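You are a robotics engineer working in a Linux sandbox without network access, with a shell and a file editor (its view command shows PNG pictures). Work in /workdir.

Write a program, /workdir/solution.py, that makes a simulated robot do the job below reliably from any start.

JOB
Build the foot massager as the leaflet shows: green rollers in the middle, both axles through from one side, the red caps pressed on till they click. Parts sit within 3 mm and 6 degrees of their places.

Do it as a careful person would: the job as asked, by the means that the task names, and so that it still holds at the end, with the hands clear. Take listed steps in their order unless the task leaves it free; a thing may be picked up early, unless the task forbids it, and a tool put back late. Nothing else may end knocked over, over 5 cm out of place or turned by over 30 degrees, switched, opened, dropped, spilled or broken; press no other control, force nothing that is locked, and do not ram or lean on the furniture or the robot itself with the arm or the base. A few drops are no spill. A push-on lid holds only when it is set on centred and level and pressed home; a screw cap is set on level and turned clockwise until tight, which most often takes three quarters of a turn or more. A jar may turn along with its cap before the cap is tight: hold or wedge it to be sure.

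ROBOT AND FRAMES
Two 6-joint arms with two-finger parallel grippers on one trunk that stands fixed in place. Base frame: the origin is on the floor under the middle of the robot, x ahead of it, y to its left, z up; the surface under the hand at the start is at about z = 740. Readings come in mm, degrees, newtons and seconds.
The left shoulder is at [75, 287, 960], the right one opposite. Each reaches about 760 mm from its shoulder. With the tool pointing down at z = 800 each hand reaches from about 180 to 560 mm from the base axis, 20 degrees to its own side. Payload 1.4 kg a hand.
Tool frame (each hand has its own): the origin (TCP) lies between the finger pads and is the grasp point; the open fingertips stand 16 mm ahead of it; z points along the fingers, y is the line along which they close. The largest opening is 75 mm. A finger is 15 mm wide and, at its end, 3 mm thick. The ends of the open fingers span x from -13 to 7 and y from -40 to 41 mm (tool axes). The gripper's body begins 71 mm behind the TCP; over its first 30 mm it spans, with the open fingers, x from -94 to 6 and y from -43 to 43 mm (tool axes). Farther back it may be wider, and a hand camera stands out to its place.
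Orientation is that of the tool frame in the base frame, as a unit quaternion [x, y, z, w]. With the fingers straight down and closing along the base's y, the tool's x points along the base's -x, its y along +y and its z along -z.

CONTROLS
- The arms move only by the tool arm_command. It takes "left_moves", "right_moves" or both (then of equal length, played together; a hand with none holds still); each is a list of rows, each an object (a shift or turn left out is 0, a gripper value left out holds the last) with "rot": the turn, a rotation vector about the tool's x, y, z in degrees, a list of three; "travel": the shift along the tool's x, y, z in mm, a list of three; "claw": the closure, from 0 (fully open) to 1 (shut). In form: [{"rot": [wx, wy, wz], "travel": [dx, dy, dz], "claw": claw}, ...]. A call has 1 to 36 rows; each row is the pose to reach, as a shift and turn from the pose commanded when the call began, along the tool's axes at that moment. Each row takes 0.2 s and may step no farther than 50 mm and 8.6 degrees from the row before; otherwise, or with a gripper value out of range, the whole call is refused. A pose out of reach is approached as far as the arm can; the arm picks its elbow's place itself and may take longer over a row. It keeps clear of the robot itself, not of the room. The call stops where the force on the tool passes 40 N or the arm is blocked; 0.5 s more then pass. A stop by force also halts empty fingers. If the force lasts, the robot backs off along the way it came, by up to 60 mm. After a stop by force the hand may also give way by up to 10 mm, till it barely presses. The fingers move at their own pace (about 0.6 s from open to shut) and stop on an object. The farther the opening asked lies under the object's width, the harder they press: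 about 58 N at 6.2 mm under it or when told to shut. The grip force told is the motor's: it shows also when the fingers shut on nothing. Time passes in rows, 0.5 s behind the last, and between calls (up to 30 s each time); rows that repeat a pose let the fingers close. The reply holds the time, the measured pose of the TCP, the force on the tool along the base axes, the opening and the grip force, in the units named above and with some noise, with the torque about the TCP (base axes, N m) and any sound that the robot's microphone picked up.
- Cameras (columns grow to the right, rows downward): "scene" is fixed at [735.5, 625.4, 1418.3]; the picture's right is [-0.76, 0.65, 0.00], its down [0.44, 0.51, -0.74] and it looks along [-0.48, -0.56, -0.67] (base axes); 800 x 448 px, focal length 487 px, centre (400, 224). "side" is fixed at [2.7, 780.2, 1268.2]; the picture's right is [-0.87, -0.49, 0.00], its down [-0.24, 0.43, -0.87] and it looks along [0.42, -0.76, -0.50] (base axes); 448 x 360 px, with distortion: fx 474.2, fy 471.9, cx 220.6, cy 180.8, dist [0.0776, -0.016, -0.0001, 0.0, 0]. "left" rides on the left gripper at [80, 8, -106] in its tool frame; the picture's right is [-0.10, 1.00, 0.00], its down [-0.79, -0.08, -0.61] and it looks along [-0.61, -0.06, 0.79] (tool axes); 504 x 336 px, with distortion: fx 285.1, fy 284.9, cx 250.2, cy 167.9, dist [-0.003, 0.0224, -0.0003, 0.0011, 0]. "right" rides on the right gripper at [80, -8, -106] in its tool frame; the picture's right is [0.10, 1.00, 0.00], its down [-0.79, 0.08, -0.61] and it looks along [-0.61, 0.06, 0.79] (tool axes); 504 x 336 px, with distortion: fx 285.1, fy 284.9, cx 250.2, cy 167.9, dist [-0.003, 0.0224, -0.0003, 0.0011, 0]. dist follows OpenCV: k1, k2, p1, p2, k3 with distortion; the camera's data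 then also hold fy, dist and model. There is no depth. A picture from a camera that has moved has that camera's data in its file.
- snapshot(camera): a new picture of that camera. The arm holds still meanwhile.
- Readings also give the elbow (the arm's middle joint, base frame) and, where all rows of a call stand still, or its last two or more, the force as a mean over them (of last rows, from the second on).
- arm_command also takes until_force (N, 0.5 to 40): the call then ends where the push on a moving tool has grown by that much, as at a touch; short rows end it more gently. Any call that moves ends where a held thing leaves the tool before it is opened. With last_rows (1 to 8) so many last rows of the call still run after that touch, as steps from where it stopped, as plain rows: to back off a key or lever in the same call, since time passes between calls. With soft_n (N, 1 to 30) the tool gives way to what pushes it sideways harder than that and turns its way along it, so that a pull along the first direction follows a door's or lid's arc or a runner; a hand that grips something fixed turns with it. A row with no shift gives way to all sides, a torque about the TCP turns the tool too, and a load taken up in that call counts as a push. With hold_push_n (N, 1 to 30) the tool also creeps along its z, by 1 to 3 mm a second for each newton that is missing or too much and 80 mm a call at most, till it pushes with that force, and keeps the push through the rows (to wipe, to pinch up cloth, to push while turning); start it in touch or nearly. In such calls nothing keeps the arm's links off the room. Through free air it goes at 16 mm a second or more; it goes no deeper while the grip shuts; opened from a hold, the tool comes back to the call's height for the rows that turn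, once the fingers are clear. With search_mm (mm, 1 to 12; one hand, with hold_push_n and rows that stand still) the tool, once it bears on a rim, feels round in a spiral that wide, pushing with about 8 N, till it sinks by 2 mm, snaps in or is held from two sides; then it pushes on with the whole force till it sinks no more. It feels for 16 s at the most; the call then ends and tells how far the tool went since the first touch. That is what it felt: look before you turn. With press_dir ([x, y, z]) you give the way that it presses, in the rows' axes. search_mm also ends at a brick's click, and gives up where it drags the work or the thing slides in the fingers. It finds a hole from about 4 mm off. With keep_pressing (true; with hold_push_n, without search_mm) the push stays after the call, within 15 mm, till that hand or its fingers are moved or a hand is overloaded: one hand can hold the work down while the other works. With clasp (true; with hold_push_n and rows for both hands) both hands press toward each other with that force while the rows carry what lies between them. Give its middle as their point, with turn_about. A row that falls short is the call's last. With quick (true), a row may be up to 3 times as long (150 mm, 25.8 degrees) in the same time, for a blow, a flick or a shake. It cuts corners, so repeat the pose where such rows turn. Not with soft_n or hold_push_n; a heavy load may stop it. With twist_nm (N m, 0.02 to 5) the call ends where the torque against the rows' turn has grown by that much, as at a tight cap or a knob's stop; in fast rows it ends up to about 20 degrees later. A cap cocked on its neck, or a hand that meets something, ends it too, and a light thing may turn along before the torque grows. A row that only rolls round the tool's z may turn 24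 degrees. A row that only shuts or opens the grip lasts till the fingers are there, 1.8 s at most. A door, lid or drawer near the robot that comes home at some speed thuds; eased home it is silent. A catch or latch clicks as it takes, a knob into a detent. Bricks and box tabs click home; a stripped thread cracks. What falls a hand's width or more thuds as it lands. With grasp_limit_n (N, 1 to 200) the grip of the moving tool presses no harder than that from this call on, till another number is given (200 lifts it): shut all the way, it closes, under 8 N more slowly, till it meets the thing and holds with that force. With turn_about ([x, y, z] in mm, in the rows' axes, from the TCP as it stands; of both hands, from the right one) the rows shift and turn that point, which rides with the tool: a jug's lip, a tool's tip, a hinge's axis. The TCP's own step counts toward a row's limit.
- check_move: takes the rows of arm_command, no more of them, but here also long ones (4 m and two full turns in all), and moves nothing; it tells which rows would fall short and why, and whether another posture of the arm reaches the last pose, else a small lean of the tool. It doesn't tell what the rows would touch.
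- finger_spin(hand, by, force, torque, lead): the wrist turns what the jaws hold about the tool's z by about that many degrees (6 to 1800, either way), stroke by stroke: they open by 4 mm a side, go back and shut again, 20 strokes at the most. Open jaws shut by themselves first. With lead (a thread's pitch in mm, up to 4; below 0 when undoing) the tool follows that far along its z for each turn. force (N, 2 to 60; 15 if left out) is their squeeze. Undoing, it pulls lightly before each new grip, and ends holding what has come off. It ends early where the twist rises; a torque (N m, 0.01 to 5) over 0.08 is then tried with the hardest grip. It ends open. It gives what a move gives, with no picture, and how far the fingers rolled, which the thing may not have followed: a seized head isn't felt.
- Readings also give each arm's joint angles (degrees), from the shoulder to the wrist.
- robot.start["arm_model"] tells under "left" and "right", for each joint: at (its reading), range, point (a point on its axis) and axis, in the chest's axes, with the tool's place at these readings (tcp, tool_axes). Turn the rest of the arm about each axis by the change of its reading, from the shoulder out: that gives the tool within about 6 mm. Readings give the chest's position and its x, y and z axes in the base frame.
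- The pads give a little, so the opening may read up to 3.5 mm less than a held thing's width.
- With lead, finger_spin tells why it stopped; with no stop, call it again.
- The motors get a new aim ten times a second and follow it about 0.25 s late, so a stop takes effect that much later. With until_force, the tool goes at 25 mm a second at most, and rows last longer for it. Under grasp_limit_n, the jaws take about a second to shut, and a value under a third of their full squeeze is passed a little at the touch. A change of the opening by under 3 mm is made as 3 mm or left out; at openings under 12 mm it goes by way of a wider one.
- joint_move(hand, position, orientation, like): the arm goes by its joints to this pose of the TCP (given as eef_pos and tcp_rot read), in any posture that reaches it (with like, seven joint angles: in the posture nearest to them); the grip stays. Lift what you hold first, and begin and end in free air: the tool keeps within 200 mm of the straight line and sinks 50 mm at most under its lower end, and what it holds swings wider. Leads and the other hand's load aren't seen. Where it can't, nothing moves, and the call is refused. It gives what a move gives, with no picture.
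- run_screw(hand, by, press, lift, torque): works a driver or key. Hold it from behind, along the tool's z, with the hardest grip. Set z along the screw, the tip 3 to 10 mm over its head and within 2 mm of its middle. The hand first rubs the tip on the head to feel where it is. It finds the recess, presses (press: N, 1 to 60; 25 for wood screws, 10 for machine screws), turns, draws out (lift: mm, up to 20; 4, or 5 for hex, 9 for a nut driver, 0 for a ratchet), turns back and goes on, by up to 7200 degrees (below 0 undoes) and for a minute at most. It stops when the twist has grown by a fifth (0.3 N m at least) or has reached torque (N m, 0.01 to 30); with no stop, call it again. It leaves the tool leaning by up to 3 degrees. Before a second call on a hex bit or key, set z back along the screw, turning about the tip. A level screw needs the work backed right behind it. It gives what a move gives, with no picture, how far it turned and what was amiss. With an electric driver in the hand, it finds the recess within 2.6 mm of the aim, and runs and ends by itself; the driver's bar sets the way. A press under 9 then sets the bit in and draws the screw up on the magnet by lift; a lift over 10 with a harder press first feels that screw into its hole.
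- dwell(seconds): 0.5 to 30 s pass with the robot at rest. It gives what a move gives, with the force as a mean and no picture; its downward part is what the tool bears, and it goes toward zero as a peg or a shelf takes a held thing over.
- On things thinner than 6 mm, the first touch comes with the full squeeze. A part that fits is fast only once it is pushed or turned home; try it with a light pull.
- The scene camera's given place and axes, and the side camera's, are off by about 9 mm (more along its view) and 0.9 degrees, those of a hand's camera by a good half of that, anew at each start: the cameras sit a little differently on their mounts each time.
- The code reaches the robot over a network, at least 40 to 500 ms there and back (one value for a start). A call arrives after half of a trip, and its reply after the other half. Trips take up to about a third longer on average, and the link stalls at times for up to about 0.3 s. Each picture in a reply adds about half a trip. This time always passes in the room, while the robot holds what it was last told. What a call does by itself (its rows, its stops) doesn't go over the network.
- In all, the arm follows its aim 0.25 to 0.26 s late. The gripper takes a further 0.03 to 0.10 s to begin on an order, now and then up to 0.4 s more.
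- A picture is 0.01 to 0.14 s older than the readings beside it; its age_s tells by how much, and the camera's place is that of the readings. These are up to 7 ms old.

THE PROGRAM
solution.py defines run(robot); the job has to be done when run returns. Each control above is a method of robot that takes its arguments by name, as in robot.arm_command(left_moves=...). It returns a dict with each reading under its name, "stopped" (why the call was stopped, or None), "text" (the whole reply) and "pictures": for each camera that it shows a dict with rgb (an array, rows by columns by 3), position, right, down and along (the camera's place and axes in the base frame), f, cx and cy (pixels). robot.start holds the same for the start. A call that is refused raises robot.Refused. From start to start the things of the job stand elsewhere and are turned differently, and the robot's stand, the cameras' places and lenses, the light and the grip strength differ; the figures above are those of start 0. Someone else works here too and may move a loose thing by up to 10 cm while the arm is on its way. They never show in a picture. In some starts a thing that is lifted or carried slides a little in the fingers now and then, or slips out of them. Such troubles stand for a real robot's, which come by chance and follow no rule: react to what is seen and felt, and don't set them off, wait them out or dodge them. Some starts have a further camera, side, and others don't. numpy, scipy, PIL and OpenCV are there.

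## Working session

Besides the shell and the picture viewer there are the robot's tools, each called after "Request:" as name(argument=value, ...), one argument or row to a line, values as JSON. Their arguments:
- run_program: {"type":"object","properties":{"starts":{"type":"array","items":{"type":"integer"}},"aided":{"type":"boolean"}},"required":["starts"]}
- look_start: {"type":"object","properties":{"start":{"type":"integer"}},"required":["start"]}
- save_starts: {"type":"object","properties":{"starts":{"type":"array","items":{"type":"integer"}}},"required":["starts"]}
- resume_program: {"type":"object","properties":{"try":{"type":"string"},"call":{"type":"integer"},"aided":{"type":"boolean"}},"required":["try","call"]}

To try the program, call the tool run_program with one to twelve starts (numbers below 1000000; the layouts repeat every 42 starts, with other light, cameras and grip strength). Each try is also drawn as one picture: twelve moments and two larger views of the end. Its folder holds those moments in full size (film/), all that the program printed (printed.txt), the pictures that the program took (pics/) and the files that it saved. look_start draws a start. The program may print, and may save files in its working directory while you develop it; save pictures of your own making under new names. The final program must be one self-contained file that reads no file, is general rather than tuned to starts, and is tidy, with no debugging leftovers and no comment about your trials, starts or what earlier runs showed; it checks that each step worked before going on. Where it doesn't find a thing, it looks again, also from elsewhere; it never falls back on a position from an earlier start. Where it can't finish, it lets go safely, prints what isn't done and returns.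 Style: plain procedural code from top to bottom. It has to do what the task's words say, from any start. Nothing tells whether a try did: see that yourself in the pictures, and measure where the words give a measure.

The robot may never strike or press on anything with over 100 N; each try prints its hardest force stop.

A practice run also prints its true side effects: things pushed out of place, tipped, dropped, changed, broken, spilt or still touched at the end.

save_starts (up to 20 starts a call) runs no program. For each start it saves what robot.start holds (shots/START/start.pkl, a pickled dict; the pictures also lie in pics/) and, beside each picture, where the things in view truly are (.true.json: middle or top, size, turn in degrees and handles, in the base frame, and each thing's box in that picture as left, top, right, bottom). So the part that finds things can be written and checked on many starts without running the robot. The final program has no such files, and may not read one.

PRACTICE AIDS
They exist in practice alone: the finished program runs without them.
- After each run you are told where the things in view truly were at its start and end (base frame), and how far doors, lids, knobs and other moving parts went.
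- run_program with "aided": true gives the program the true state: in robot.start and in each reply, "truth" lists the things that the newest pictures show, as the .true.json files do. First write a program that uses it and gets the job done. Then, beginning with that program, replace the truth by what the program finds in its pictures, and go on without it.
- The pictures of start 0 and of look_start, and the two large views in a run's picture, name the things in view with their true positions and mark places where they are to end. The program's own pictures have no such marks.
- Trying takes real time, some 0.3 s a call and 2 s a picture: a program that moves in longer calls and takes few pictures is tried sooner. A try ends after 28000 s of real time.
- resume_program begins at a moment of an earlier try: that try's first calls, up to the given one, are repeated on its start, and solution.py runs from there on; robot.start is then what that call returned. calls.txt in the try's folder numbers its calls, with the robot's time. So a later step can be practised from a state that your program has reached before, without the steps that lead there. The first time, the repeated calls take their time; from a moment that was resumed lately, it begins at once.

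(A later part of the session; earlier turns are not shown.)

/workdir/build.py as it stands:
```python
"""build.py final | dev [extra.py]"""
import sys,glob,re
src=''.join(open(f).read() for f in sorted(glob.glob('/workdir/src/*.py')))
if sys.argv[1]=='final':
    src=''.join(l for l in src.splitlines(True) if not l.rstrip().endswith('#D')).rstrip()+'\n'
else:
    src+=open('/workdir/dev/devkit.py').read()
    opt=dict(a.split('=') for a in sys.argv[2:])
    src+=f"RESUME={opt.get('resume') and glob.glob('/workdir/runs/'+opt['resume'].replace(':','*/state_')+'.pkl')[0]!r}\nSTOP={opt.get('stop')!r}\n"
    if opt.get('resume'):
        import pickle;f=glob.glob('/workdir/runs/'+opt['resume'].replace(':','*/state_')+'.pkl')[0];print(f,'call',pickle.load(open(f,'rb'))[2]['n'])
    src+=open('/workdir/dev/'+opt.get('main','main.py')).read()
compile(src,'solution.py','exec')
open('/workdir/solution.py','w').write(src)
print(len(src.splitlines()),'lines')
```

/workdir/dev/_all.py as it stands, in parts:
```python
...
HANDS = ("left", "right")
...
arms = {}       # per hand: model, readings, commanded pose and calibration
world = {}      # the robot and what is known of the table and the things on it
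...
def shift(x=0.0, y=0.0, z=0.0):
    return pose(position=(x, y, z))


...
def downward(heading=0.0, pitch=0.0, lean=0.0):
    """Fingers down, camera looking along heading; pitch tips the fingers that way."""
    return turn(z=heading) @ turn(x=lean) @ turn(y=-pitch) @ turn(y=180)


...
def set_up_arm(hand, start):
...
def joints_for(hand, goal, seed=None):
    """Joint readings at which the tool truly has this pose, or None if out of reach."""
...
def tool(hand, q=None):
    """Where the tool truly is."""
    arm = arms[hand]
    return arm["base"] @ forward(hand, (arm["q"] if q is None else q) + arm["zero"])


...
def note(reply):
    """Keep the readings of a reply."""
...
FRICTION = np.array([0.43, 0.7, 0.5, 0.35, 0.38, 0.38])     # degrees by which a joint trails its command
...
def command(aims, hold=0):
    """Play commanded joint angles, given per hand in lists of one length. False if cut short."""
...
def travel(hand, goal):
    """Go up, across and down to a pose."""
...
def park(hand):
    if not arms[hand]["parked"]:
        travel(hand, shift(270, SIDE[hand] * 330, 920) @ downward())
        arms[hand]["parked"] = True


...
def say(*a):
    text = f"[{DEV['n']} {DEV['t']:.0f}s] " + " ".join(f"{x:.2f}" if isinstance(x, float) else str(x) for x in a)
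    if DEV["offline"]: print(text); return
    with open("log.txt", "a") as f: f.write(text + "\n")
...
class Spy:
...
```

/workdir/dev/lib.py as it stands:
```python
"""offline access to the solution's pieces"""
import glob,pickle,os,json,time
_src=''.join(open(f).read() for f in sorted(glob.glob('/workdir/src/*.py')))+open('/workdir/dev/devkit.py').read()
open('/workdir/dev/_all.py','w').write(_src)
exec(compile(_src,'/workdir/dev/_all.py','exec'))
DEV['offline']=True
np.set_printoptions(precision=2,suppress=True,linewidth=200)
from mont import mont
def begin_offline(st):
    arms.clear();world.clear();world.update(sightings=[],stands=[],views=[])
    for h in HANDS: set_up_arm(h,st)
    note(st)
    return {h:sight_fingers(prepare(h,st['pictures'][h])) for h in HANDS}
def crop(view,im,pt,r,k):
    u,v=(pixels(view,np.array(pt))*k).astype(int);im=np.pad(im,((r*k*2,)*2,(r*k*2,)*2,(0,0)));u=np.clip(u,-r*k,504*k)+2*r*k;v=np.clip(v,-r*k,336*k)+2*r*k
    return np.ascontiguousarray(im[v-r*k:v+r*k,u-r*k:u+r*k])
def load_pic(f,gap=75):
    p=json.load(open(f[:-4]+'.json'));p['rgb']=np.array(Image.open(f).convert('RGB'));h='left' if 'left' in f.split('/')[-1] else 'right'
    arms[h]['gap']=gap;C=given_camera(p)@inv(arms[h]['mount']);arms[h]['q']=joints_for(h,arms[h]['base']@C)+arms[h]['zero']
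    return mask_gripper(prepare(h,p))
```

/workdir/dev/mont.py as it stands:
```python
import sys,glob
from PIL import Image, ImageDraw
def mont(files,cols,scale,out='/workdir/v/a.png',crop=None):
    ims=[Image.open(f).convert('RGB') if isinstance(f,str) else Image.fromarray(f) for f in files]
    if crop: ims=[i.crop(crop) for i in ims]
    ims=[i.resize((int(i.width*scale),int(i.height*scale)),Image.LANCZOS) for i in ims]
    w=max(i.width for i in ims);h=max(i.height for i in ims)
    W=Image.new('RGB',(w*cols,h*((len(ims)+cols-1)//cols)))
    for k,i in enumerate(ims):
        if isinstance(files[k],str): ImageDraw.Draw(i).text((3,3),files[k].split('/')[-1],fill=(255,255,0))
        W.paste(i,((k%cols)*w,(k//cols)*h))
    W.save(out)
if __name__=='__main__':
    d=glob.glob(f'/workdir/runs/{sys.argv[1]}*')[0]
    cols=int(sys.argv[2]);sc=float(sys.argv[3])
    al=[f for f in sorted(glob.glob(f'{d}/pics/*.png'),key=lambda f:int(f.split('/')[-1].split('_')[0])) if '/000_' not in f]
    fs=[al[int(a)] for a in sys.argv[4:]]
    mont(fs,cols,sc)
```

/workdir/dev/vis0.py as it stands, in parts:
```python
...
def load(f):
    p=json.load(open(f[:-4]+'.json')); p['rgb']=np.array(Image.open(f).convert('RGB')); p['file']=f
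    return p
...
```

View /workdir/runs/012_start0/film.png

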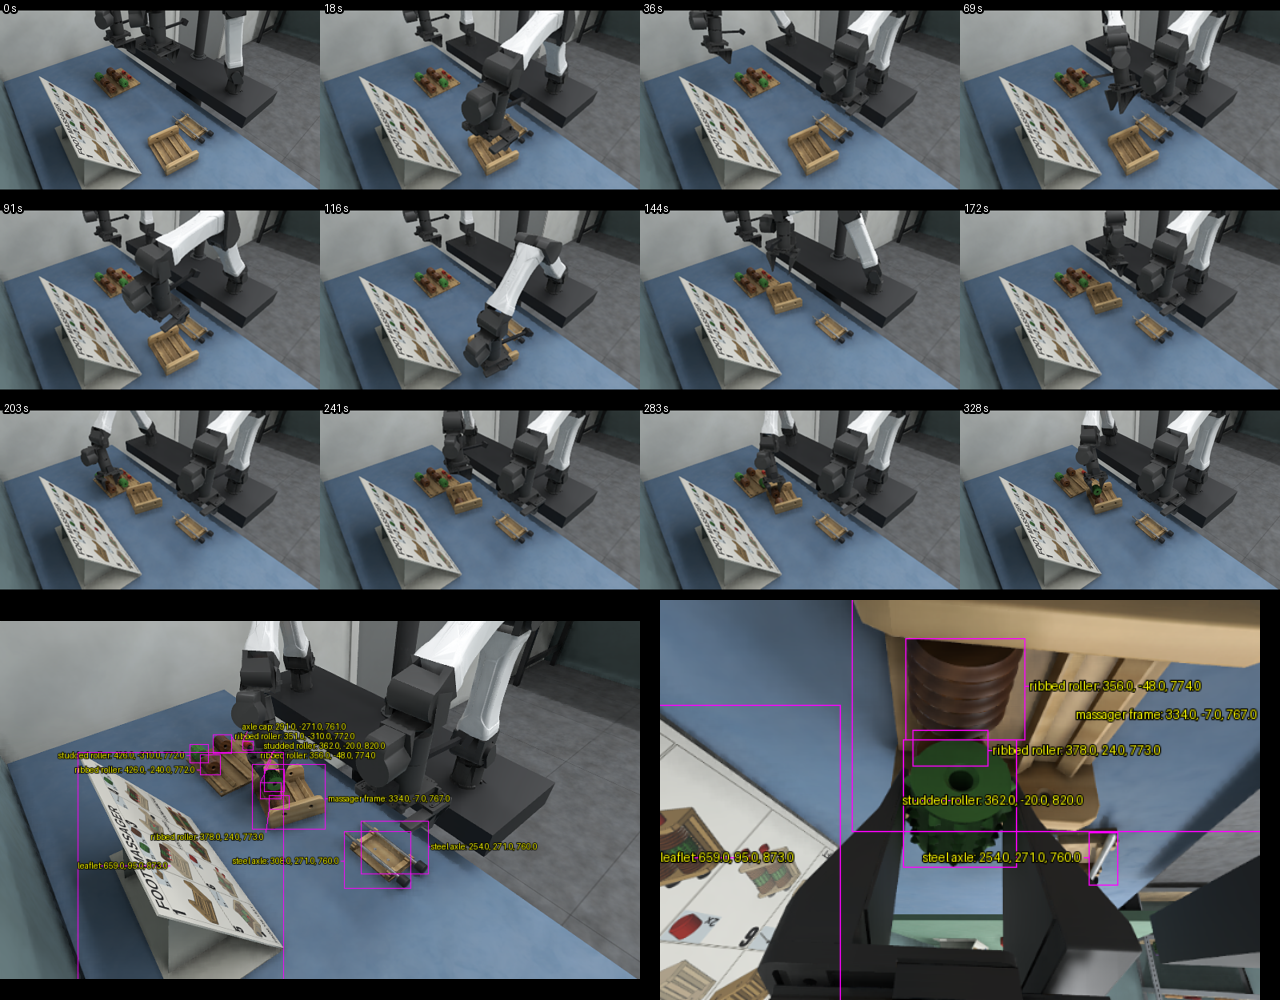

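```bash
cd /workdir && grep -v identify runs/012_start2/log.txt | cut -c1-220 | tail -n +13; echo ======; grep -v identify runs/012_start20/log.txt | cut -c1-220 | tail -n +13
```

```text
[49 87s] TRUTH frame [285.0, -29.0, 767.0] 215.0 
[49 87s] CHECKPOINT studied
[49 87s] work place [390.  10.] -100.00 4.90 4.90
[49 87s] frame at [ 286.1  -29.8 -145.2] cost inf 4.90
[49 87s] carry 1 1 45.21 1 14.00 (np.float64(40.0), 'left') [ 0.  0. -1.]
[51 98s] frame seen left 185 0.96 [-0.1 -0.1 -0.4 -0.   0.  -0. ]
[53 101s] settle left [2.]
[54 102s]    creep [-1.1  1.9 -1.3]
[55 103s]    creep [-1.4  2.  -3.3]
[56 104s]    creep [0.1 0.  0.8]
[57 106s] shut left 0.00
[62 112s] frame seen left 136 1.00 [-96.   -8.3  -0.3   0.1   0.1  -0.3]
[62 112s] frame at [ 360.    32.  -145.5] cost inf 4.90
[62 112s] carry 1 1 45.50 1 14.00 (np.float64(40.0), 'left') [ 0.  0. -1.]
[64 115s] frame seen left 190 1.00 [-0.5  0.2 -0.2 -0.   0.  -0.2]
[69 121s] settle left [2.9 3.9 2.1 1.2]
[70 122s] creep held up 0 4 [3.  0.2 4.3]
[75 128s] frame seen left 192 1.00 [-1.1  0.5  0.6  0.1  0.1  0.1]
[75 128s] frame at [ 361.4   32.3 -145.5] cost inf 4.90
[75 128s] carry 1 1 45.53 1 14.00 (np.float64(40.0), 'left') [ 0.  0. -1.]
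[77 130s] frame seen left 193 1.00 [-0.3 -0.9  0.2 -0.1  0.2 -0.1]
[83 137s] settle left [2.8 3.4 2.6 2.3 1.4]
[84 138s] creep held up 0 3 [ 4.8 -3.   4.4]
[89 144s] frame seen left 189 1.00 [0.2 0.3 0.2 0.1 0.1 0. ]
[89 144s] frame at [ 361.3   32.3 -145.6] cost inf 4.90
[89 144s] carry 1 1 45.57 1 14.00 (np.float64(40.0), 'left') [ 0.  0. -1.]
[91 146s] frame seen left 191 1.00 [ 0.2 -1.1  0.1 -0.1  0.  -0.1]
[93 149s] settle left [1.6]
[94 150s]    creep [ 0.8  0.1 -0.7]
[95 151s]    creep [-0.   1.2  1.4]
[96 152s]    creep [ 0.  -0.6 -0.7]
[97 153s]    creep [-0.8  0.6  0.2]
[98 154s] shut left 13.90
[100 162s] carried 13.90 [ 1.1  3.1 -1.1 -0.7  0.6  0.1]
[105 169s] frame seen left 195 1.00 [-0.3  1.1  0.5 -0.1 -0.3  0. ]
[105 169s] frame at [ 390.3   14.1 -100.1] cost 5.01 4.90
[107 175s] frame seen left 177 1.00 [-0.3  0.8  0.8  0.5 -0.2 -0. ]
[109 178s] frame seen left 175 0.83 [ 1.1  0.4  1.   0.3 -0.1  0. ]
[111 182s] frame seen left 187 1.00 [-0.3  0.4 -0.4 -0.1 -0.3  0. ]
[113 185s] frame seen left 215 1.00 [ 0.1  1.3  0.9  0.5 -0.3  0.1]
[115 189s] frame seen left 174 1.00 [ 0.5 -0.5 -0.5  0.  -0.   0.1]
[118 199s] frame seen right 182 1.00 [ 1.5 -1.  -0.5 -0.1 -0.1 -0.1]
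[120 202s] frame seen right 220 1.00 [0.3 1.3 1.1 0.4 0.3 0.1]
[122 205s] frame seen right 161 1.00 [-0.7 -0.  -0.4 -0.3  0.   0.1]
[124 209s] frame seen right 187 1.00 [-0.5 -0.1  0.4 -0.1 -0.1  0.1]
[126 212s] frame seen right 180 1.00 [ 0.2  0.2 -0.2  0.3 -0.3  0. ]
[126 212s] misfits [1, 5, 2, 1, 4, 6, 5, 1, 1, 3, 1, 2, 1, 1, 1, 1, 1, 1, 1, 1, 2, 2, 3, 2, 8, 1, 2, 5, 1, 1, 1] [array([-0.3,  0.1,  0.7, -0.5, -0.6,  0.4]), array([ 0.1, -0.5,  1.2, -2. ,  0.2,  1.2])]
[126 212s] TRUTH frame [389.0, 14.0, 767.0] 260.0 
[126 212s] CHECKPOINT placed
[132 227s] close look brown 122 0.80 2 [ 0.9  1.8  4.5  0.  -0.6  1.3]
[136 232s] settle right [2.1 2.3 1.5 0.9]
[137 233s]    creep [1.9 0.4 4.1]
[138 234s]    creep [-2.6 -1.  -1.4]
[139 235s]    creep [-1.1 -0.1 -1.6]
[140 236s] shut right 43.00
[141 238s] TEXT ['stopped in row 8 (right hand): the held thing left the tool; the commanded pose is now the measured one']
[141 238s] HALT stopped in row 8 (right hand): the held thing left the tool; the commanded pose is now the measured one []
[141 238s] Traceback (most recent call last):
  File "solution.py", line 1504, in run
    step(); say("TRUTH", truth_local()); checkpoint(name)
    ~~~~^^
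  File "solution.py", line 1488, in <lambda>
    yield f"{kind}{row}_{x:.0f}", lambda: lay_roller(kind, row, x)
                                          ~~~~~~~~~~^^^^^^^^^^^^^^
  File "solution.py", line 1380, in lay_roller
    fetch(kind)
    ~~~~~^^^^^^
  File "solution.py", line 1345, in fetch
    check_hold(hand)
    ~~~~~~~~~~^^^^^^
  File "solution.py", line 1287, in check_hold
    raise Mishap("the " + held["kind"] + " part has slipped out")
<run_path>.Mishap: the brown part has slipped out

[141 238s] CHECKPOINT failed
[141 238s] real 180.35
======
[48 98s] TRUTH frame [490.0, 105.0, 767.0] -136.0 
[48 98s] CHECKPOINT studied
[48 98s] work place [420.  50.] -80.00 12.35 6.58
[48 98s] frame at [ 490.1   92.  -137.6] cost 32.22 12.35
[48 98s] carry 1 1 57.64 1 14.00 (np.float64(39.148145657226706), 'left') [ 0.   0.3 -1. ]
[50 112s] frame seen left 211 1.00 [ 0.2 -0.  -0.3 -0.1  0.1 -0.1]
[52 116s] settle left [1.2]
[53 118s]    creep [-0.8  0.2 -0.9]
[54 119s]    creep [-0.4  0.5 -1.6]
[55 120s]    creep [ 0.8 -0.   0.2]
[56 121s]    creep [-0.   0.7 -0.8]
[57 122s] shut left 14.00
[59 130s] carried 14.00 [ 2.5 -1.4  0.1  0.2  0.8  0. ]
[64 138s] frame seen left 186 0.99 [ 0.1  0.2 -0.  -0.5 -0.2  0.2]
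[64 138s] frame at [417.6  47.9 -79.8] cost 11.62 12.35
[64 138s] carry 1 1 -0.21 1 14.00 (np.float64(40.0), 'left') [ 0.  0. -1.]
[66 142s] frame seen left 182 1.00 [-0.   0.4 -0.2 -0.7 -0.  -0. ]
[68 146s] settle left [1.9]
[69 147s]    creep [ 0.3  0.2 -1.2]
[70 148s]    creep [-0.5 -0.8 -1.9]
[71 149s]    creep [-0.3 -0.6 -1.1]
[72 150s]    creep [-0.2 -0.1  0.3]
[73 152s] shut left 14.00
[75 158s] carried 14.00 [ 1.7  4.4 -1.5 -0.7  0.4  0.5]
[80 166s] frame seen left 192 0.99 [-1.4  2.   0.1 -0.2 -0.1  0.3]
[80 166s] frame at [418.3  56.1 -80.1] cost 12.82 12.35
[82 172s] frame seen left 140 1.00 [-0.3  0.5  0.5  0.8 -0.2 -0. ]
[84 176s] frame seen left 157 0.97 [ 1.5 -0.4 -0.3  0.1 -0.1  0. ]
[86 180s] frame seen left 168 1.00 [-0.4  0.3 -0.7 -0.3 -0.1 -0. ]
[88 184s] frame seen left 236 1.00 [ 0.5  0.9  0.6  0.2 -0.2  0.2]
[90 188s] frame seen left 135 1.00 [ 0.2 -1.   0.3 -0.2  0.2  0.1]
[93 198s] frame seen right 164 1.00 [-0.1 -0.5 -1.2 -0.8  0.4  0. ]
[95 202s] frame seen right 243 1.00 [ 0.2  0.1  0.3 -0.   0.1  0. ]
[97 206s] frame seen right 153 1.00 [-0.8  0.8  1.2 -0.3 -0.1 -0. ]
[99 210s] frame seen right 158 1.00 [-0.4 -0.9 -1.1 -0.1 -0.3  0. ]
[101 214s] frame seen right 101 1.00 [-0.5  0.6  1.   0.3 -0.4 -0.1]
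[101 214s] misfits [2, 3, 2, 5, 1, 5, 2, 6, 0, 5, 3, 2, 1, 0, 1, 5, 1, 3, 2, 2, 3, 1, 6, 1, 3, 4, 2] [array([ 0.9, -0.3, -0.4, -3. , -2.5, -1.7]), array([-1.2,  0.6, -0. ,  5.1,  1.4, -1.8])]
[101 214s] TRUTH frame [420.0, 67.0, 767.0] -79.0 
[101 214s] CHECKPOINT placed
[107 229s] close look brown 131 0.80 2 [ 5.3  5.6  4.1 -0.  -1.  -9.6]
[108 232s] settle right [1.2]
[109 233s]    creep [-1.9 -0.1 -2.1]
[110 234s]    creep [1.5 0.7 1.2]
[111 235s]    creep [-1.8 -0.3 -0.1]
[112 241s] shut right 46.50
[114 243s] hold brown 95 0.93 [-3.6 -0.  -1.1  0.   3.4  0. ]
[116 247s] frame seen right 122 0.98 [-0.4  0.3 -0.3  0.1 -0.7 -0.1]
[117 247s] hold brown 98 0.91 [-2.1 -0.1  1.4  0.   3.9 -0. ]
[125 258s] settle right [2.1 1.2 2.6 4.  1.2 4.1 1.1 1.4]
[126 259s]    creep [-1.5 -1.5 -3. ]
[127 260s]    creep [-0.9 -1.  -2.4]
[128 261s]    creep [ 0.6 -0.4  0.2]
[129 263s]    creep [ 0.5 -0.2  1.4]
[130 264s]    creep [0.8 0.  0.8]
[131 265s]    creep [-0.1  0.2 -0.1]
[132 266s]    creep [-1.  -0.7 -3.2]
[134 268s] laid -8 [-3.1  0.7  1.4  0.6  0.5 -0.1]
[138 277s] frame seen right 173 1.00 [ 0.2  0.7  0.6 -0.1  0.1 -0. ]
[138 277s]    seated brown [-43.7  33. ] 18 0.95 [ 2.2  1.3 -0.1  0.  -0.   0.5]
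[138 277s] TRUTH frame [420.0, 67.0, 767.0] -79.0 ribb[-42.5  32.7  34. ]
[138 277s] CHECKPOINT brown1_-42
[143 288s] close look brown 134 0.81 2 [-0.4  1.5  3.9 -0.  -0.3 -5.5]
[147 294s] settle right [4.1 3.1 5.1 0.9]
[148 295s] creep held up 0 3 [2.8 0.3 4.8]
[149 296s] shut right 0.00
[158 317s] Traceback (most recent call last):
  File "solution.py", line 1504, in run
    step(); say("TRUTH", truth_local()); checkpoint(name)
    ~~~~^^
  File "solution.py", line 1488, in <lambda>
    yield f"{kind}{row}_{x:.0f}", lambda: lay_roller(kind, row, x)
                                          ~~~~~~~~~~^^^^^^^^^^^^^^
  File "solution.py", line 1380, in lay_roller
    fetch(kind)
    ~~~~~^^^^^^
  File "solution.py", line 1344, in fetch
    raise Mishap("the fingers missed the " + kind + " part")
<run_path>.Mishap: the fingers missed the brown part

[158 317s] CHECKPOINT failed
[158 317s] real 250.29
```

```bash
cd /workdir && cat > dev/t31.py <<'EOF'
import sys;sys.path.insert(0,'/workdir/dev')
from lib import *
A,W,D=pickle.load(open(glob.glob(f'runs/{sys.argv[1]}/state_failed.pkl')[0],'rb'))
lo,hi=int(sys.argv[2]),int(sys.argv[3])
prev={}
for t in D['trace']:
    h=t['hand']
    if lo<=t['n']<=hi:
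        p=prev.get(h)
        print(t['n'],h[0],t['rows'],'want',t['goal']-t['before'],'cmd-before',t['aim']-t['before'],'moved',t['q']-t['before'],'lag',t['aim']-t['q'])
    prev[h]=t
print(t['droop'])
EOF
python3 dev/t31.py 012_start0 100 120; python3 dev/t31.py 012_start0 139 156
```

```text
101 r 11 want [ 32.3    3.7  -20.51  22.11  19.14  47.77] cmd-before [ 32.76   4.51 -21.2   22.41  19.53  48.04] moved [ 32.44   4.04 -20.4   21.83  19.22  47.9 ] lag [ 0.32  0.47 -0.8   0.58  0.31  0.14]
104 r 12 want [ -5.46   2.16  15.48 -39.33 -12.02  -2.66] cmd-before [ -5.9    2.88  15.76 -39.64 -12.42  -3.19] moved [ -5.43   2.22  15.13 -38.79 -11.93  -2.69] lag [-0.47  0.66  0.63 -0.85 -0.49 -0.5 ]
105 r 1 want [-0.03 -0.05  0.35 -0.53 -0.1   0.03] cmd-before [-0.5  -0.54  0.98 -1.38 -0.59 -0.46] moved [-0.04 -0.08  0.71 -0.8   0.02 -0.3 ] lag [-0.46 -0.47  0.27 -0.57 -0.6  -0.16]
106 r 1 want [ 0.01  0.02 -0.36  0.27 -0.11  0.34] cmd-before [-0.45 -0.44 -0.82  0.39 -0.71  0.46] moved [-0.   -0.03 -0.03  0.19 -0.1   0.3 ] lag [-0.45 -0.41 -0.79  0.2  -0.61  0.16]
107 r 1 want [ 0.01  0.05 -0.33  0.08 -0.01  0.04] cmd-before [-0.44  0.54 -1.12  0.29 -0.62  0.2 ] moved [-0.11  0.03 -0.05  0.13 -0.2   0.  ] lag [-0.33  0.51 -1.07  0.16 -0.43  0.2 ]
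108 r 1 want [ 0.12  0.02 -0.27 -0.04  0.19  0.04] cmd-before [ 0.4   0.53 -1.34 -0.41  0.41  0.24] moved [ 0.01  0.07 -0.91  0.07  0.39 -0.  ] lag [ 0.39  0.47 -0.44 -0.48  0.01  0.24]
109 r 1 want [ 0.11 -0.04  0.63 -0.11 -0.21  0.04] cmd-before [ 0.5  -0.54  0.87 -0.59 -0.52  0.27] moved [ 0.13 -0.08  0.57 -0.4  -0.31  0.1 ] lag [ 0.38 -0.46  0.3  -0.19 -0.21  0.17]
110 r 1 want [-0.01  0.03  0.07  0.29  0.11 -0.07] cmd-before [ 0.36 -0.43  0.37  0.41  0.33 -0.47] moved [ 0.07 -0.03  0.64  0.04  0.21 -0.3 ] lag [ 0.29 -0.4  -0.27  0.37  0.12 -0.17]
111 r 1 want [-0.09  0.06 -0.57  0.25 -0.1   0.23] cmd-before [-0.41  0.55 -1.04  0.61 -0.41  0.36] moved [ 0.    0.08 -0.04  0.23 -0.1   0.19] lag [-0.41  0.47 -0.99  0.38 -0.32  0.17]
112 r 1 want [ 0.    0.74  0.5  -1.34  0.01  0.02] cmd-before [-0.41  1.23  0.73 -1.71 -0.31  0.19] moved [-0.11  0.49  0.55 -1.76 -0.09  0.1 ] lag [-0.3   0.74  0.18  0.05 -0.22  0.09]
113 r 1 want [ 0.11  1.02  0.41 -0.9   0.1  -0.06] cmd-before [ 0.39  1.76  0.64 -1.27  0.32 -0.46] moved [ 0.    1.37  0.17 -0.71  0.3  -0.3 ] lag [ 0.39  0.4   0.48 -0.56  0.02 -0.16]
114 r 1 want [ 0.11  0.46  0.66 -1.5  -0.19  0.27] cmd-before [ 0.5   0.94  1.14 -2.05 -0.51  0.4 ] moved [ 0.21  0.31  0.78 -1.54 -0.01  0.31] lag [ 0.3   0.63  0.37 -0.51 -0.49  0.09]
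115 r 1 want [-0.09  0.97  0.26 -1.25 -0.18 -0.02] cmd-before [-0.41  1.61  0.63 -1.77 -0.67  0.07] moved [ 0.    0.97  0.32 -1.05 -0.   -0.  ] lag [-0.41  0.64  0.31 -0.71 -0.67  0.07]
116 r 1 want [-0.09  0.86  0.29 -1.48 -0.17  0.01] cmd-before [-0.5   1.5   0.6  -2.19 -0.83  0.08] moved [ 0.    0.99  0.12 -1.32 -0.1  -0.  ] lag [-0.5   0.5   0.48 -0.87 -0.73  0.08]
117 r 1 want [-0.09  0.74  0.47 -1.42 -0.06  0.03] cmd-before [-0.59  1.24  0.95 -2.29 -0.79  0.12] moved [-0.11  0.66  0.62 -1.67 -0.18  0.1 ] lag [-0.48  0.58  0.32 -0.62 -0.6   0.02]
118 r 1 want [ 0.3   1.05 -1.12  0.17  0.23  0.2 ] cmd-before [ 0.58  1.63 -1.59  0.29  0.45  0.33] moved [ 0.06  0.69 -0.81  0.69  0.17  0.41] lag [ 0.52  0.94 -0.78 -0.4   0.28 -0.08]
119 r 1 want [ 0.24  0.61 -0.22 -0.87  0.06 -0.2 ] cmd-before [ 0.76  1.55 -1.   -1.27  0.33 -0.61] moved [ 0.08  0.31 -0.57  0.62  0.11 -0.2 ] lag [ 0.68  1.24 -0.42 -1.89  0.23 -0.41]
[ 0.06 -0.11 -0.12 -0.03  0.06  0.08]
139 r 13 want [-11.33  -9.31  34.08 -44.2  -13.64  -8.66] cmd-before [-11.73  -8.8   34.81 -44.77 -14.04  -9.12] moved [-11.54  -9.44  34.43 -44.06 -13.68  -8.9 ] lag [-0.2   0.63  0.38 -0.71 -0.36 -0.22]
140 r 1 want [ 0.2   0.12 -0.36 -0.14  0.04  0.24] cmd-before [ 0.6   0.76 -0.58 -0.85 -0.32  0.5 ] moved [ 0.    0.28 -0.01 -0.2  -0.14  0.11] lag [ 0.6   0.48 -0.57 -0.65 -0.18  0.39]
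141 r 1 want [ 0.2  -0.15 -0.35  0.06  0.18  0.13] cmd-before [ 0.8  -0.79 -0.92  0.04  0.44  0.53] moved [ 0.47 -0.03 -0.26  0.02  0.3   0.29] lag [ 0.33 -0.77 -0.65  0.02  0.13  0.23]
142 r 1 want [-0.27 -0.12 -0.08  0.03 -0.12 -0.16] cmd-before [-0.48 -0.89 -0.74  0.05 -0.4  -0.43] moved [-0.05 -0.08 -0.6   0.31 -0.17 -0.19] lag [-0.43 -0.81 -0.14 -0.26 -0.22 -0.24]
143 r 1 want [-0.22 -0.05  0.51 -0.28  0.05  0.04] cmd-before [-0.65 -0.86  0.99 -0.78  0.31 -0.2 ] moved [-0.08 -0.01  0.23 -0.05  0.29 -0.  ] lag [-0.56 -0.85  0.76 -0.74  0.01 -0.2 ]
144 r 1 want [-0.14 -0.03  0.28 -0.23 -0.24  0.04] cmd-before [-0.7  -0.88  1.04 -0.97 -0.52  0.3 ] moved [-0.32 -0.22  0.81 -0.52 -0.29  0.1 ] lag [-0.38 -0.66  0.22 -0.45 -0.23  0.2 ]
145 r 1 want [ 0.18  0.19 -0.53  0.29  0.05 -0.05] cmd-before [ 0.57  0.53 -0.76  0.28  0.3  -0.33] moved [ 0.19  0.08 -0.07  0.43  0.29 -0.2 ] lag [ 0.38  0.45 -0.68 -0.15  0.01 -0.14]
146 r 1 want [-0.01  0.11 -0.46 -0.14 -0.25  0.14] cmd-before [ 0.37  0.56 -1.14 -0.64 -0.52  0.4 ] moved [ 0.02  0.06 -0.81  0.   -0.31  0.2 ] lag [ 0.34  0.5  -0.33 -0.65 -0.21  0.19]
147 r 1 want [ 0.01  0.76  0.59 -1.32  0.02  0.01] cmd-before [ 0.36  1.26  1.07 -1.97 -0.19  0.2 ] moved [ 0.    0.84  0.07 -0.64  0.01 -0.01] lag [ 0.36  0.42  1.   -1.33 -0.21  0.21]
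148 r 1 want [ 0.03  0.71  1.08 -1.99  0.02  0.02] cmd-before [ 0.38  1.13  2.08 -3.32 -0.19  0.23] moved [ 0.    0.73  0.88 -1.63 -0.01  0.1 ] lag [ 0.38  0.4   1.2  -1.7  -0.18  0.13]
149 r 1 want [ 0.04  0.8   0.73 -1.68  0.04 -0.07] cmd-before [ 0.42  1.2   1.93 -3.37 -0.14 -0.34] moved [ 0.05  0.72  0.8  -1.77  0.12 -0.2 ] lag [ 0.37  0.48  1.13 -1.6  -0.26 -0.14]
150 r 1 want [ 0.    0.92  0.41 -1.21 -0.06  0.14] cmd-before [ 0.38  1.41  1.54 -2.81 -0.34  0.4 ] moved [ 0.    0.77  1.   -1.93 -0.12  0.1 ] lag [ 0.38  0.64  0.55 -0.88 -0.22  0.3 ]
151 r 1 want [ 0.02  1.03 -0.13 -0.58  0.07  0.05] cmd-before [ 0.4   1.67 -0.35 -1.46  0.33  0.35] moved [ 0.    1.14  0.03 -0.46  0.09  0.01] lag [ 0.4   0.53 -0.38 -1.    0.23  0.34]
152 r 1 want [ 0.03  0.79  0.26 -1.41 -0.01  0.05] cmd-before [ 0.43  1.32  0.74 -2.41  0.23  0.4 ] moved [ 0.05  0.51  0.39 -1.55  0.01 -0.01] lag [ 0.38  0.81  0.36 -0.86  0.22  0.4 ]
153 r 1 want [-0.    1.21  0.26 -1.13  0.    0.07] cmd-before [ 0.38  2.01  0.74 -1.99  0.22  0.47] moved [ 0.    1.09  0.52 -0.95  0.01  0.  ] lag [ 0.38  0.92  0.22 -1.04  0.22  0.47]
154 r 1 want [-0.37  0.06  0.77 -1.06 -0.13 -0.29] cmd-before [-0.58  0.98  1.24 -2.11 -0.4  -0.57] moved [-0.14 -0.01  0.57 -1.15 -0.22 -0.3 ] lag [-0.44  0.99  0.67 -0.95 -0.18 -0.27]
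155 r 1 want [-0.23  0.38  0.3  -0.32  0.1   0.01] cmd-before [-0.67  1.37  0.97 -1.27  0.36 -0.25] moved [-0.2   0.04  0.09 -0.18 -0.36  0.09] lag [-0.47  1.33  0.88 -1.09  0.71 -0.35]
[ 0.06 -0.11 -0.12 -0.03  0.06  0.08]
```

```bash
cd /workdir && cat dev/e5.py; cat dev/e4.py; grep -A22 -e '--- 109$' -e '--- 110$' runs/012_start0/texts.txt | grep -v left_ ; sed -n 105,114p runs/012_start0/calls.txt | cut -c1-400
```

```text
def run(robot):
    begin(robot)
    print(S['arm_model']['right'])
    h='right'
    for R in (down(90,35),down(0,0),down(0,30)):
        send(robot,h,T(R,[420,-20,850]),1,3)
        send(robot,h,T(R,[420,-20,790]),1,3)
        for z in (770,760,750,740,730,720,710,700,690,680,660):
            r=send(robot,h,T(R,[420,-20,z]),1,3,tag='press')
            if r['stopped'] or abs(r['right_force'][2])>22: break
        print(r['text'])
        send(robot,h,T(R,[420,-20,850]),1,3)
    dump()
def run(robot):
    begin(robot)
    for h,G in (('left',T(down(-90,15),[430,170,830])),('right',T(down(90,0),[400,-120,840]))):
        send(robot,h,G); q0=ik(h,G,qr(h))
        for a in [3,0,0,-.2,-.4,-.6,-.8,-1,-1.2,-1.4,-1.6,-1.8,-2,-3,0,0,.2,.4,.6,.8,1,1.2,1.4,1.6,1.8,2,1,2,.5,2,0,1.2,-.2]:
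            send(robot,h,fk(h,q0+a)[0],tag='fr')
        send(robot,h,T(down(0),[300,300 if h=='left' else -300,930]))
    if S['truth'][0]['centre'][0]==427:
        send(robot,'left',T(down(0),[330,60,900]))
        send(robot,'left',T(down(0),[380,150,850]),0)
        look(robot,'right',[395,170,880],260,90,5,22,'finger')
        look(robot,'right',[395,170,880],260,90,18,22,'finger')
        send(robot,'left',T(down(0,0,35),[380,150,850]),1,3)
        look(robot,'right',[395,150,880],240,90,18,22,'finger')
        look(robot,'right',[395,150,880],240,90,5,22,'finger')
        send(robot,'left',T(down(-80,25),[420,60,850]),.5,3)
        look(robot,'right',[420,70,880],260,90,10,22,'finger')
        send(robot,'left',T(down(0),[330,300,900]),0)
        send(robot,'right',T(down(0),[330,-250,900]),0)
        for tg,hd,pt,ds in (([401,-220,772],0,-15,200),([401,-290,772],0,-15,200),([341,-290,761],0,-15,190),([401,-290,772],90,0,210),([476,-290,772],90,0,210),([341,-290,761],90,0,190),([341,-290,761],45,10,190),([401,-290,772],45,0,260),([401,-290,772],-45,0,260)):
            look(robot,'right',tg,ds,hd,pt,30,'tray')
        for tg,hd,pt,ds in (([330,221,760],0,-15,240),([330,221,760],0,0,200),([330,221,760],-45,0,240),([330,250,760],-90,0,240),([357,300,760],-90,0,190)):
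            look(robot,'left',tg,ds,hd,pt,30,'rack')
        send(robot,'left',T(down(0),[330,100,900]),0)
        look(robot,'left',[670,-170,800],190,-5,12,33,'leaf')
    dump()
--- 109
t: 221.7
right_eef_pos: [375.7, 26.2, 829.6]
right_tcp_rot: [-0.587, 0.779, 0.116, 0.188]
right_force: [2.9, 1.4, -0.3]
right_wrist_torque: [-0.03, -0.02, -0.04]
right_finger_gap: 42.8
right_finger_force: 58.3
right_joint angles: [44.7, 34.0, 0.0, 96.3, 26.2, 79.8, -27.2]
right_elbow: [179.0, -182.0, 1179.0]
right joints allow a turn about the tool's z of: [150.0, -90.0]
chest position: [0.0, -0.1, 959.8]
chest axes: [[1.0, 0.0, 0.0], [0.0, 1.0, 0.0], [0.0, 0.0, 1.0]]
--- 110
t: 222.7
right_eef_pos: [373.1, 23.3, 826.6]
right_tcp_rot: [-0.59, 0.778, 0.114, 0.183]
right_force: [3.5, 2.0, 0.0]
right_wrist_torque: [-0.02, 0.06, 0.02]
right_finger_gap: 42.8
right_finger_force: 57.7
right_joint angles: [44.8, 34.0, 0.0, 96.9, 26.2, 80.0, -27.5]
right_elbow: [179.0, -182.0, 1179.0]
right joints allow a turn about the tool's z of: [150.0, -90.0]
chest position: [0.0, -0.1, 959.8]
chest axes: [[1.0, 0.0, 0.0], [0.0, 1.0, 0.0], [0.0, 0.0, 1.0]]
--- 111
t: 223.8
105 217.5 s arm_command
106 218.5 s arm_command
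107 219.6 s arm_command
108 220.6 s arm_command
109 221.7 s arm_command
110 222.7 s arm_command
111 223.8 s arm_command
112 224.8 s arm_command
113 225.8 s arm_command
114 226.9 s arm_command
```

```bash
cd /workdir && cat > dev/e6.py <<'EOF'
def run(robot):
    robot = Spy(robot)
    world.update(robot=robot, sightings=[], stands=[], views=[], parts=[], heard="")
    for hand in HANDS: set_up_arm(hand, robot.start)
    note(robot.start)
    np.set_printoptions(precision=2, suppress=True, linewidth=200)
    park("left")
    h = "right"; arm = arms[h]
    G = shift(375, 25, 880) @ downward(75, 20)
    travel(h, G)
    q0 = joints_for(h, G)
    def rec(tag): say(tag, "cmd", arm["aim"] - q0, "q", arm["q"] - q0, "pos", tool(h)[:3, 3] - G[:3, 3])
    def wait(n, s=0.5):
        for _ in range(n): note(robot.dwell(seconds=s)); rec("  dwell")
    rec("arrived"); wait(3); wait(2, 3)
    for j in (2, 1):
        e = np.eye(6)[j]
        command({h: [q0 - 3 * e]}); rec("back")
        command({h: [q0]}); rec("zero"); wait(2)
        for a in (.2, .4, .6, .8, 1.0, 1.2, .6, 0, -.2, -.4, -.6, -.8, -1, -1.2):
            command({h: [q0 + a * e]}); rec(f"J{j}"); wait(1)
        wait(2, 3)
    for amp, per in ((1.6, 1), (1.6, 2), (1.2, 2), (1.0, 3)):
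        for sign in (1, -1):
            command({h: [q0 + 3 * sign]}); command({h: [q0]}, hold=1); rec("from")
            seq = [q0 + FRICTION / .6 * amp * a * (-1) ** i * -sign for i, a in enumerate(np.linspace(1, .3, 8)) for _ in range(per)] + [q0]
            command({h: seq}, hold=1); rec(f"dither {amp} {per}"); wait(1)
EOF
python3 build.py dev main=e6.py
```

```text
1490 lines
```

Request:
run_program(
  starts=[0],
  aided=true,
)

```text
start 0: the program ran to its end; ended at 160 s after 107 calls; force stops 0; side effects: none; picture: runs/013_start0/film.png
truly, at the start (base frame, mm): massager frame middle [426.0, 309.0, 767.0], turned 79.0 degrees; ribbed roller middle [426.0, -170.0, 772.0], turned 65.0 degrees; studded roller middle [426.0, -310.0, 772.0], turned -96.0 degrees; ribbed roller middle [351.0, -240.0, 772.0], turned -145.0 degrees; ribbed roller middle [351.0, -310.0, 772.0], turned -158.0 degrees; studded roller middle [351.0, -170.0, 772.0], turned -12.0 degrees; ribbed roller middle [426.0, -240.0, 772.0], turned -96.0 degrees; steel axle middle [254.0, 271.0, 760.0], turned 0.0 degrees; steel axle middle [308.0, 271.0, 760.0], turned 0.0 degrees; axle cap middle [291.0, -211.0, 761.0], turned 90.0 degrees; axle cap middle [291.0, -271.0, 761.0], turned 90.0 degrees; leaflet middle [659.0, 95.0, 873.0], turned -93.0 degrees
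truly, at the end (base frame, mm): massager frame middle [426.0, 309.0, 767.0], turned 79.0 degrees; ribbed roller middle [426.0, -170.0, 772.0], turned 65.0 degrees; studded roller middle [426.0, -310.0, 772.0], turned -96.0 degrees; ribbed roller middle [351.0, -240.0, 772.0], turned -145.0 degrees; ribbed roller middle [351.0, -310.0, 772.0], turned -158.0 degrees; studded roller middle [351.0, -170.0, 772.0], turned -12.0 degrees; ribbed roller middle [426.0, -240.0, 772.0], turned -96.0 degrees; steel axle middle [254.0, 271.0, 760.0], turned 0.0 degrees; steel axle middle [308.0, 271.0, 760.0], turned 0.0 degrees; axle cap middle [291.0, -211.0, 761.0], turned 90.0 degrees; axle cap middle [291.0, -271.0, 761.0], turned 90.0 degrees; leaflet middle [659.0, 95.0, 873.0], turned -93.0 degrees
```

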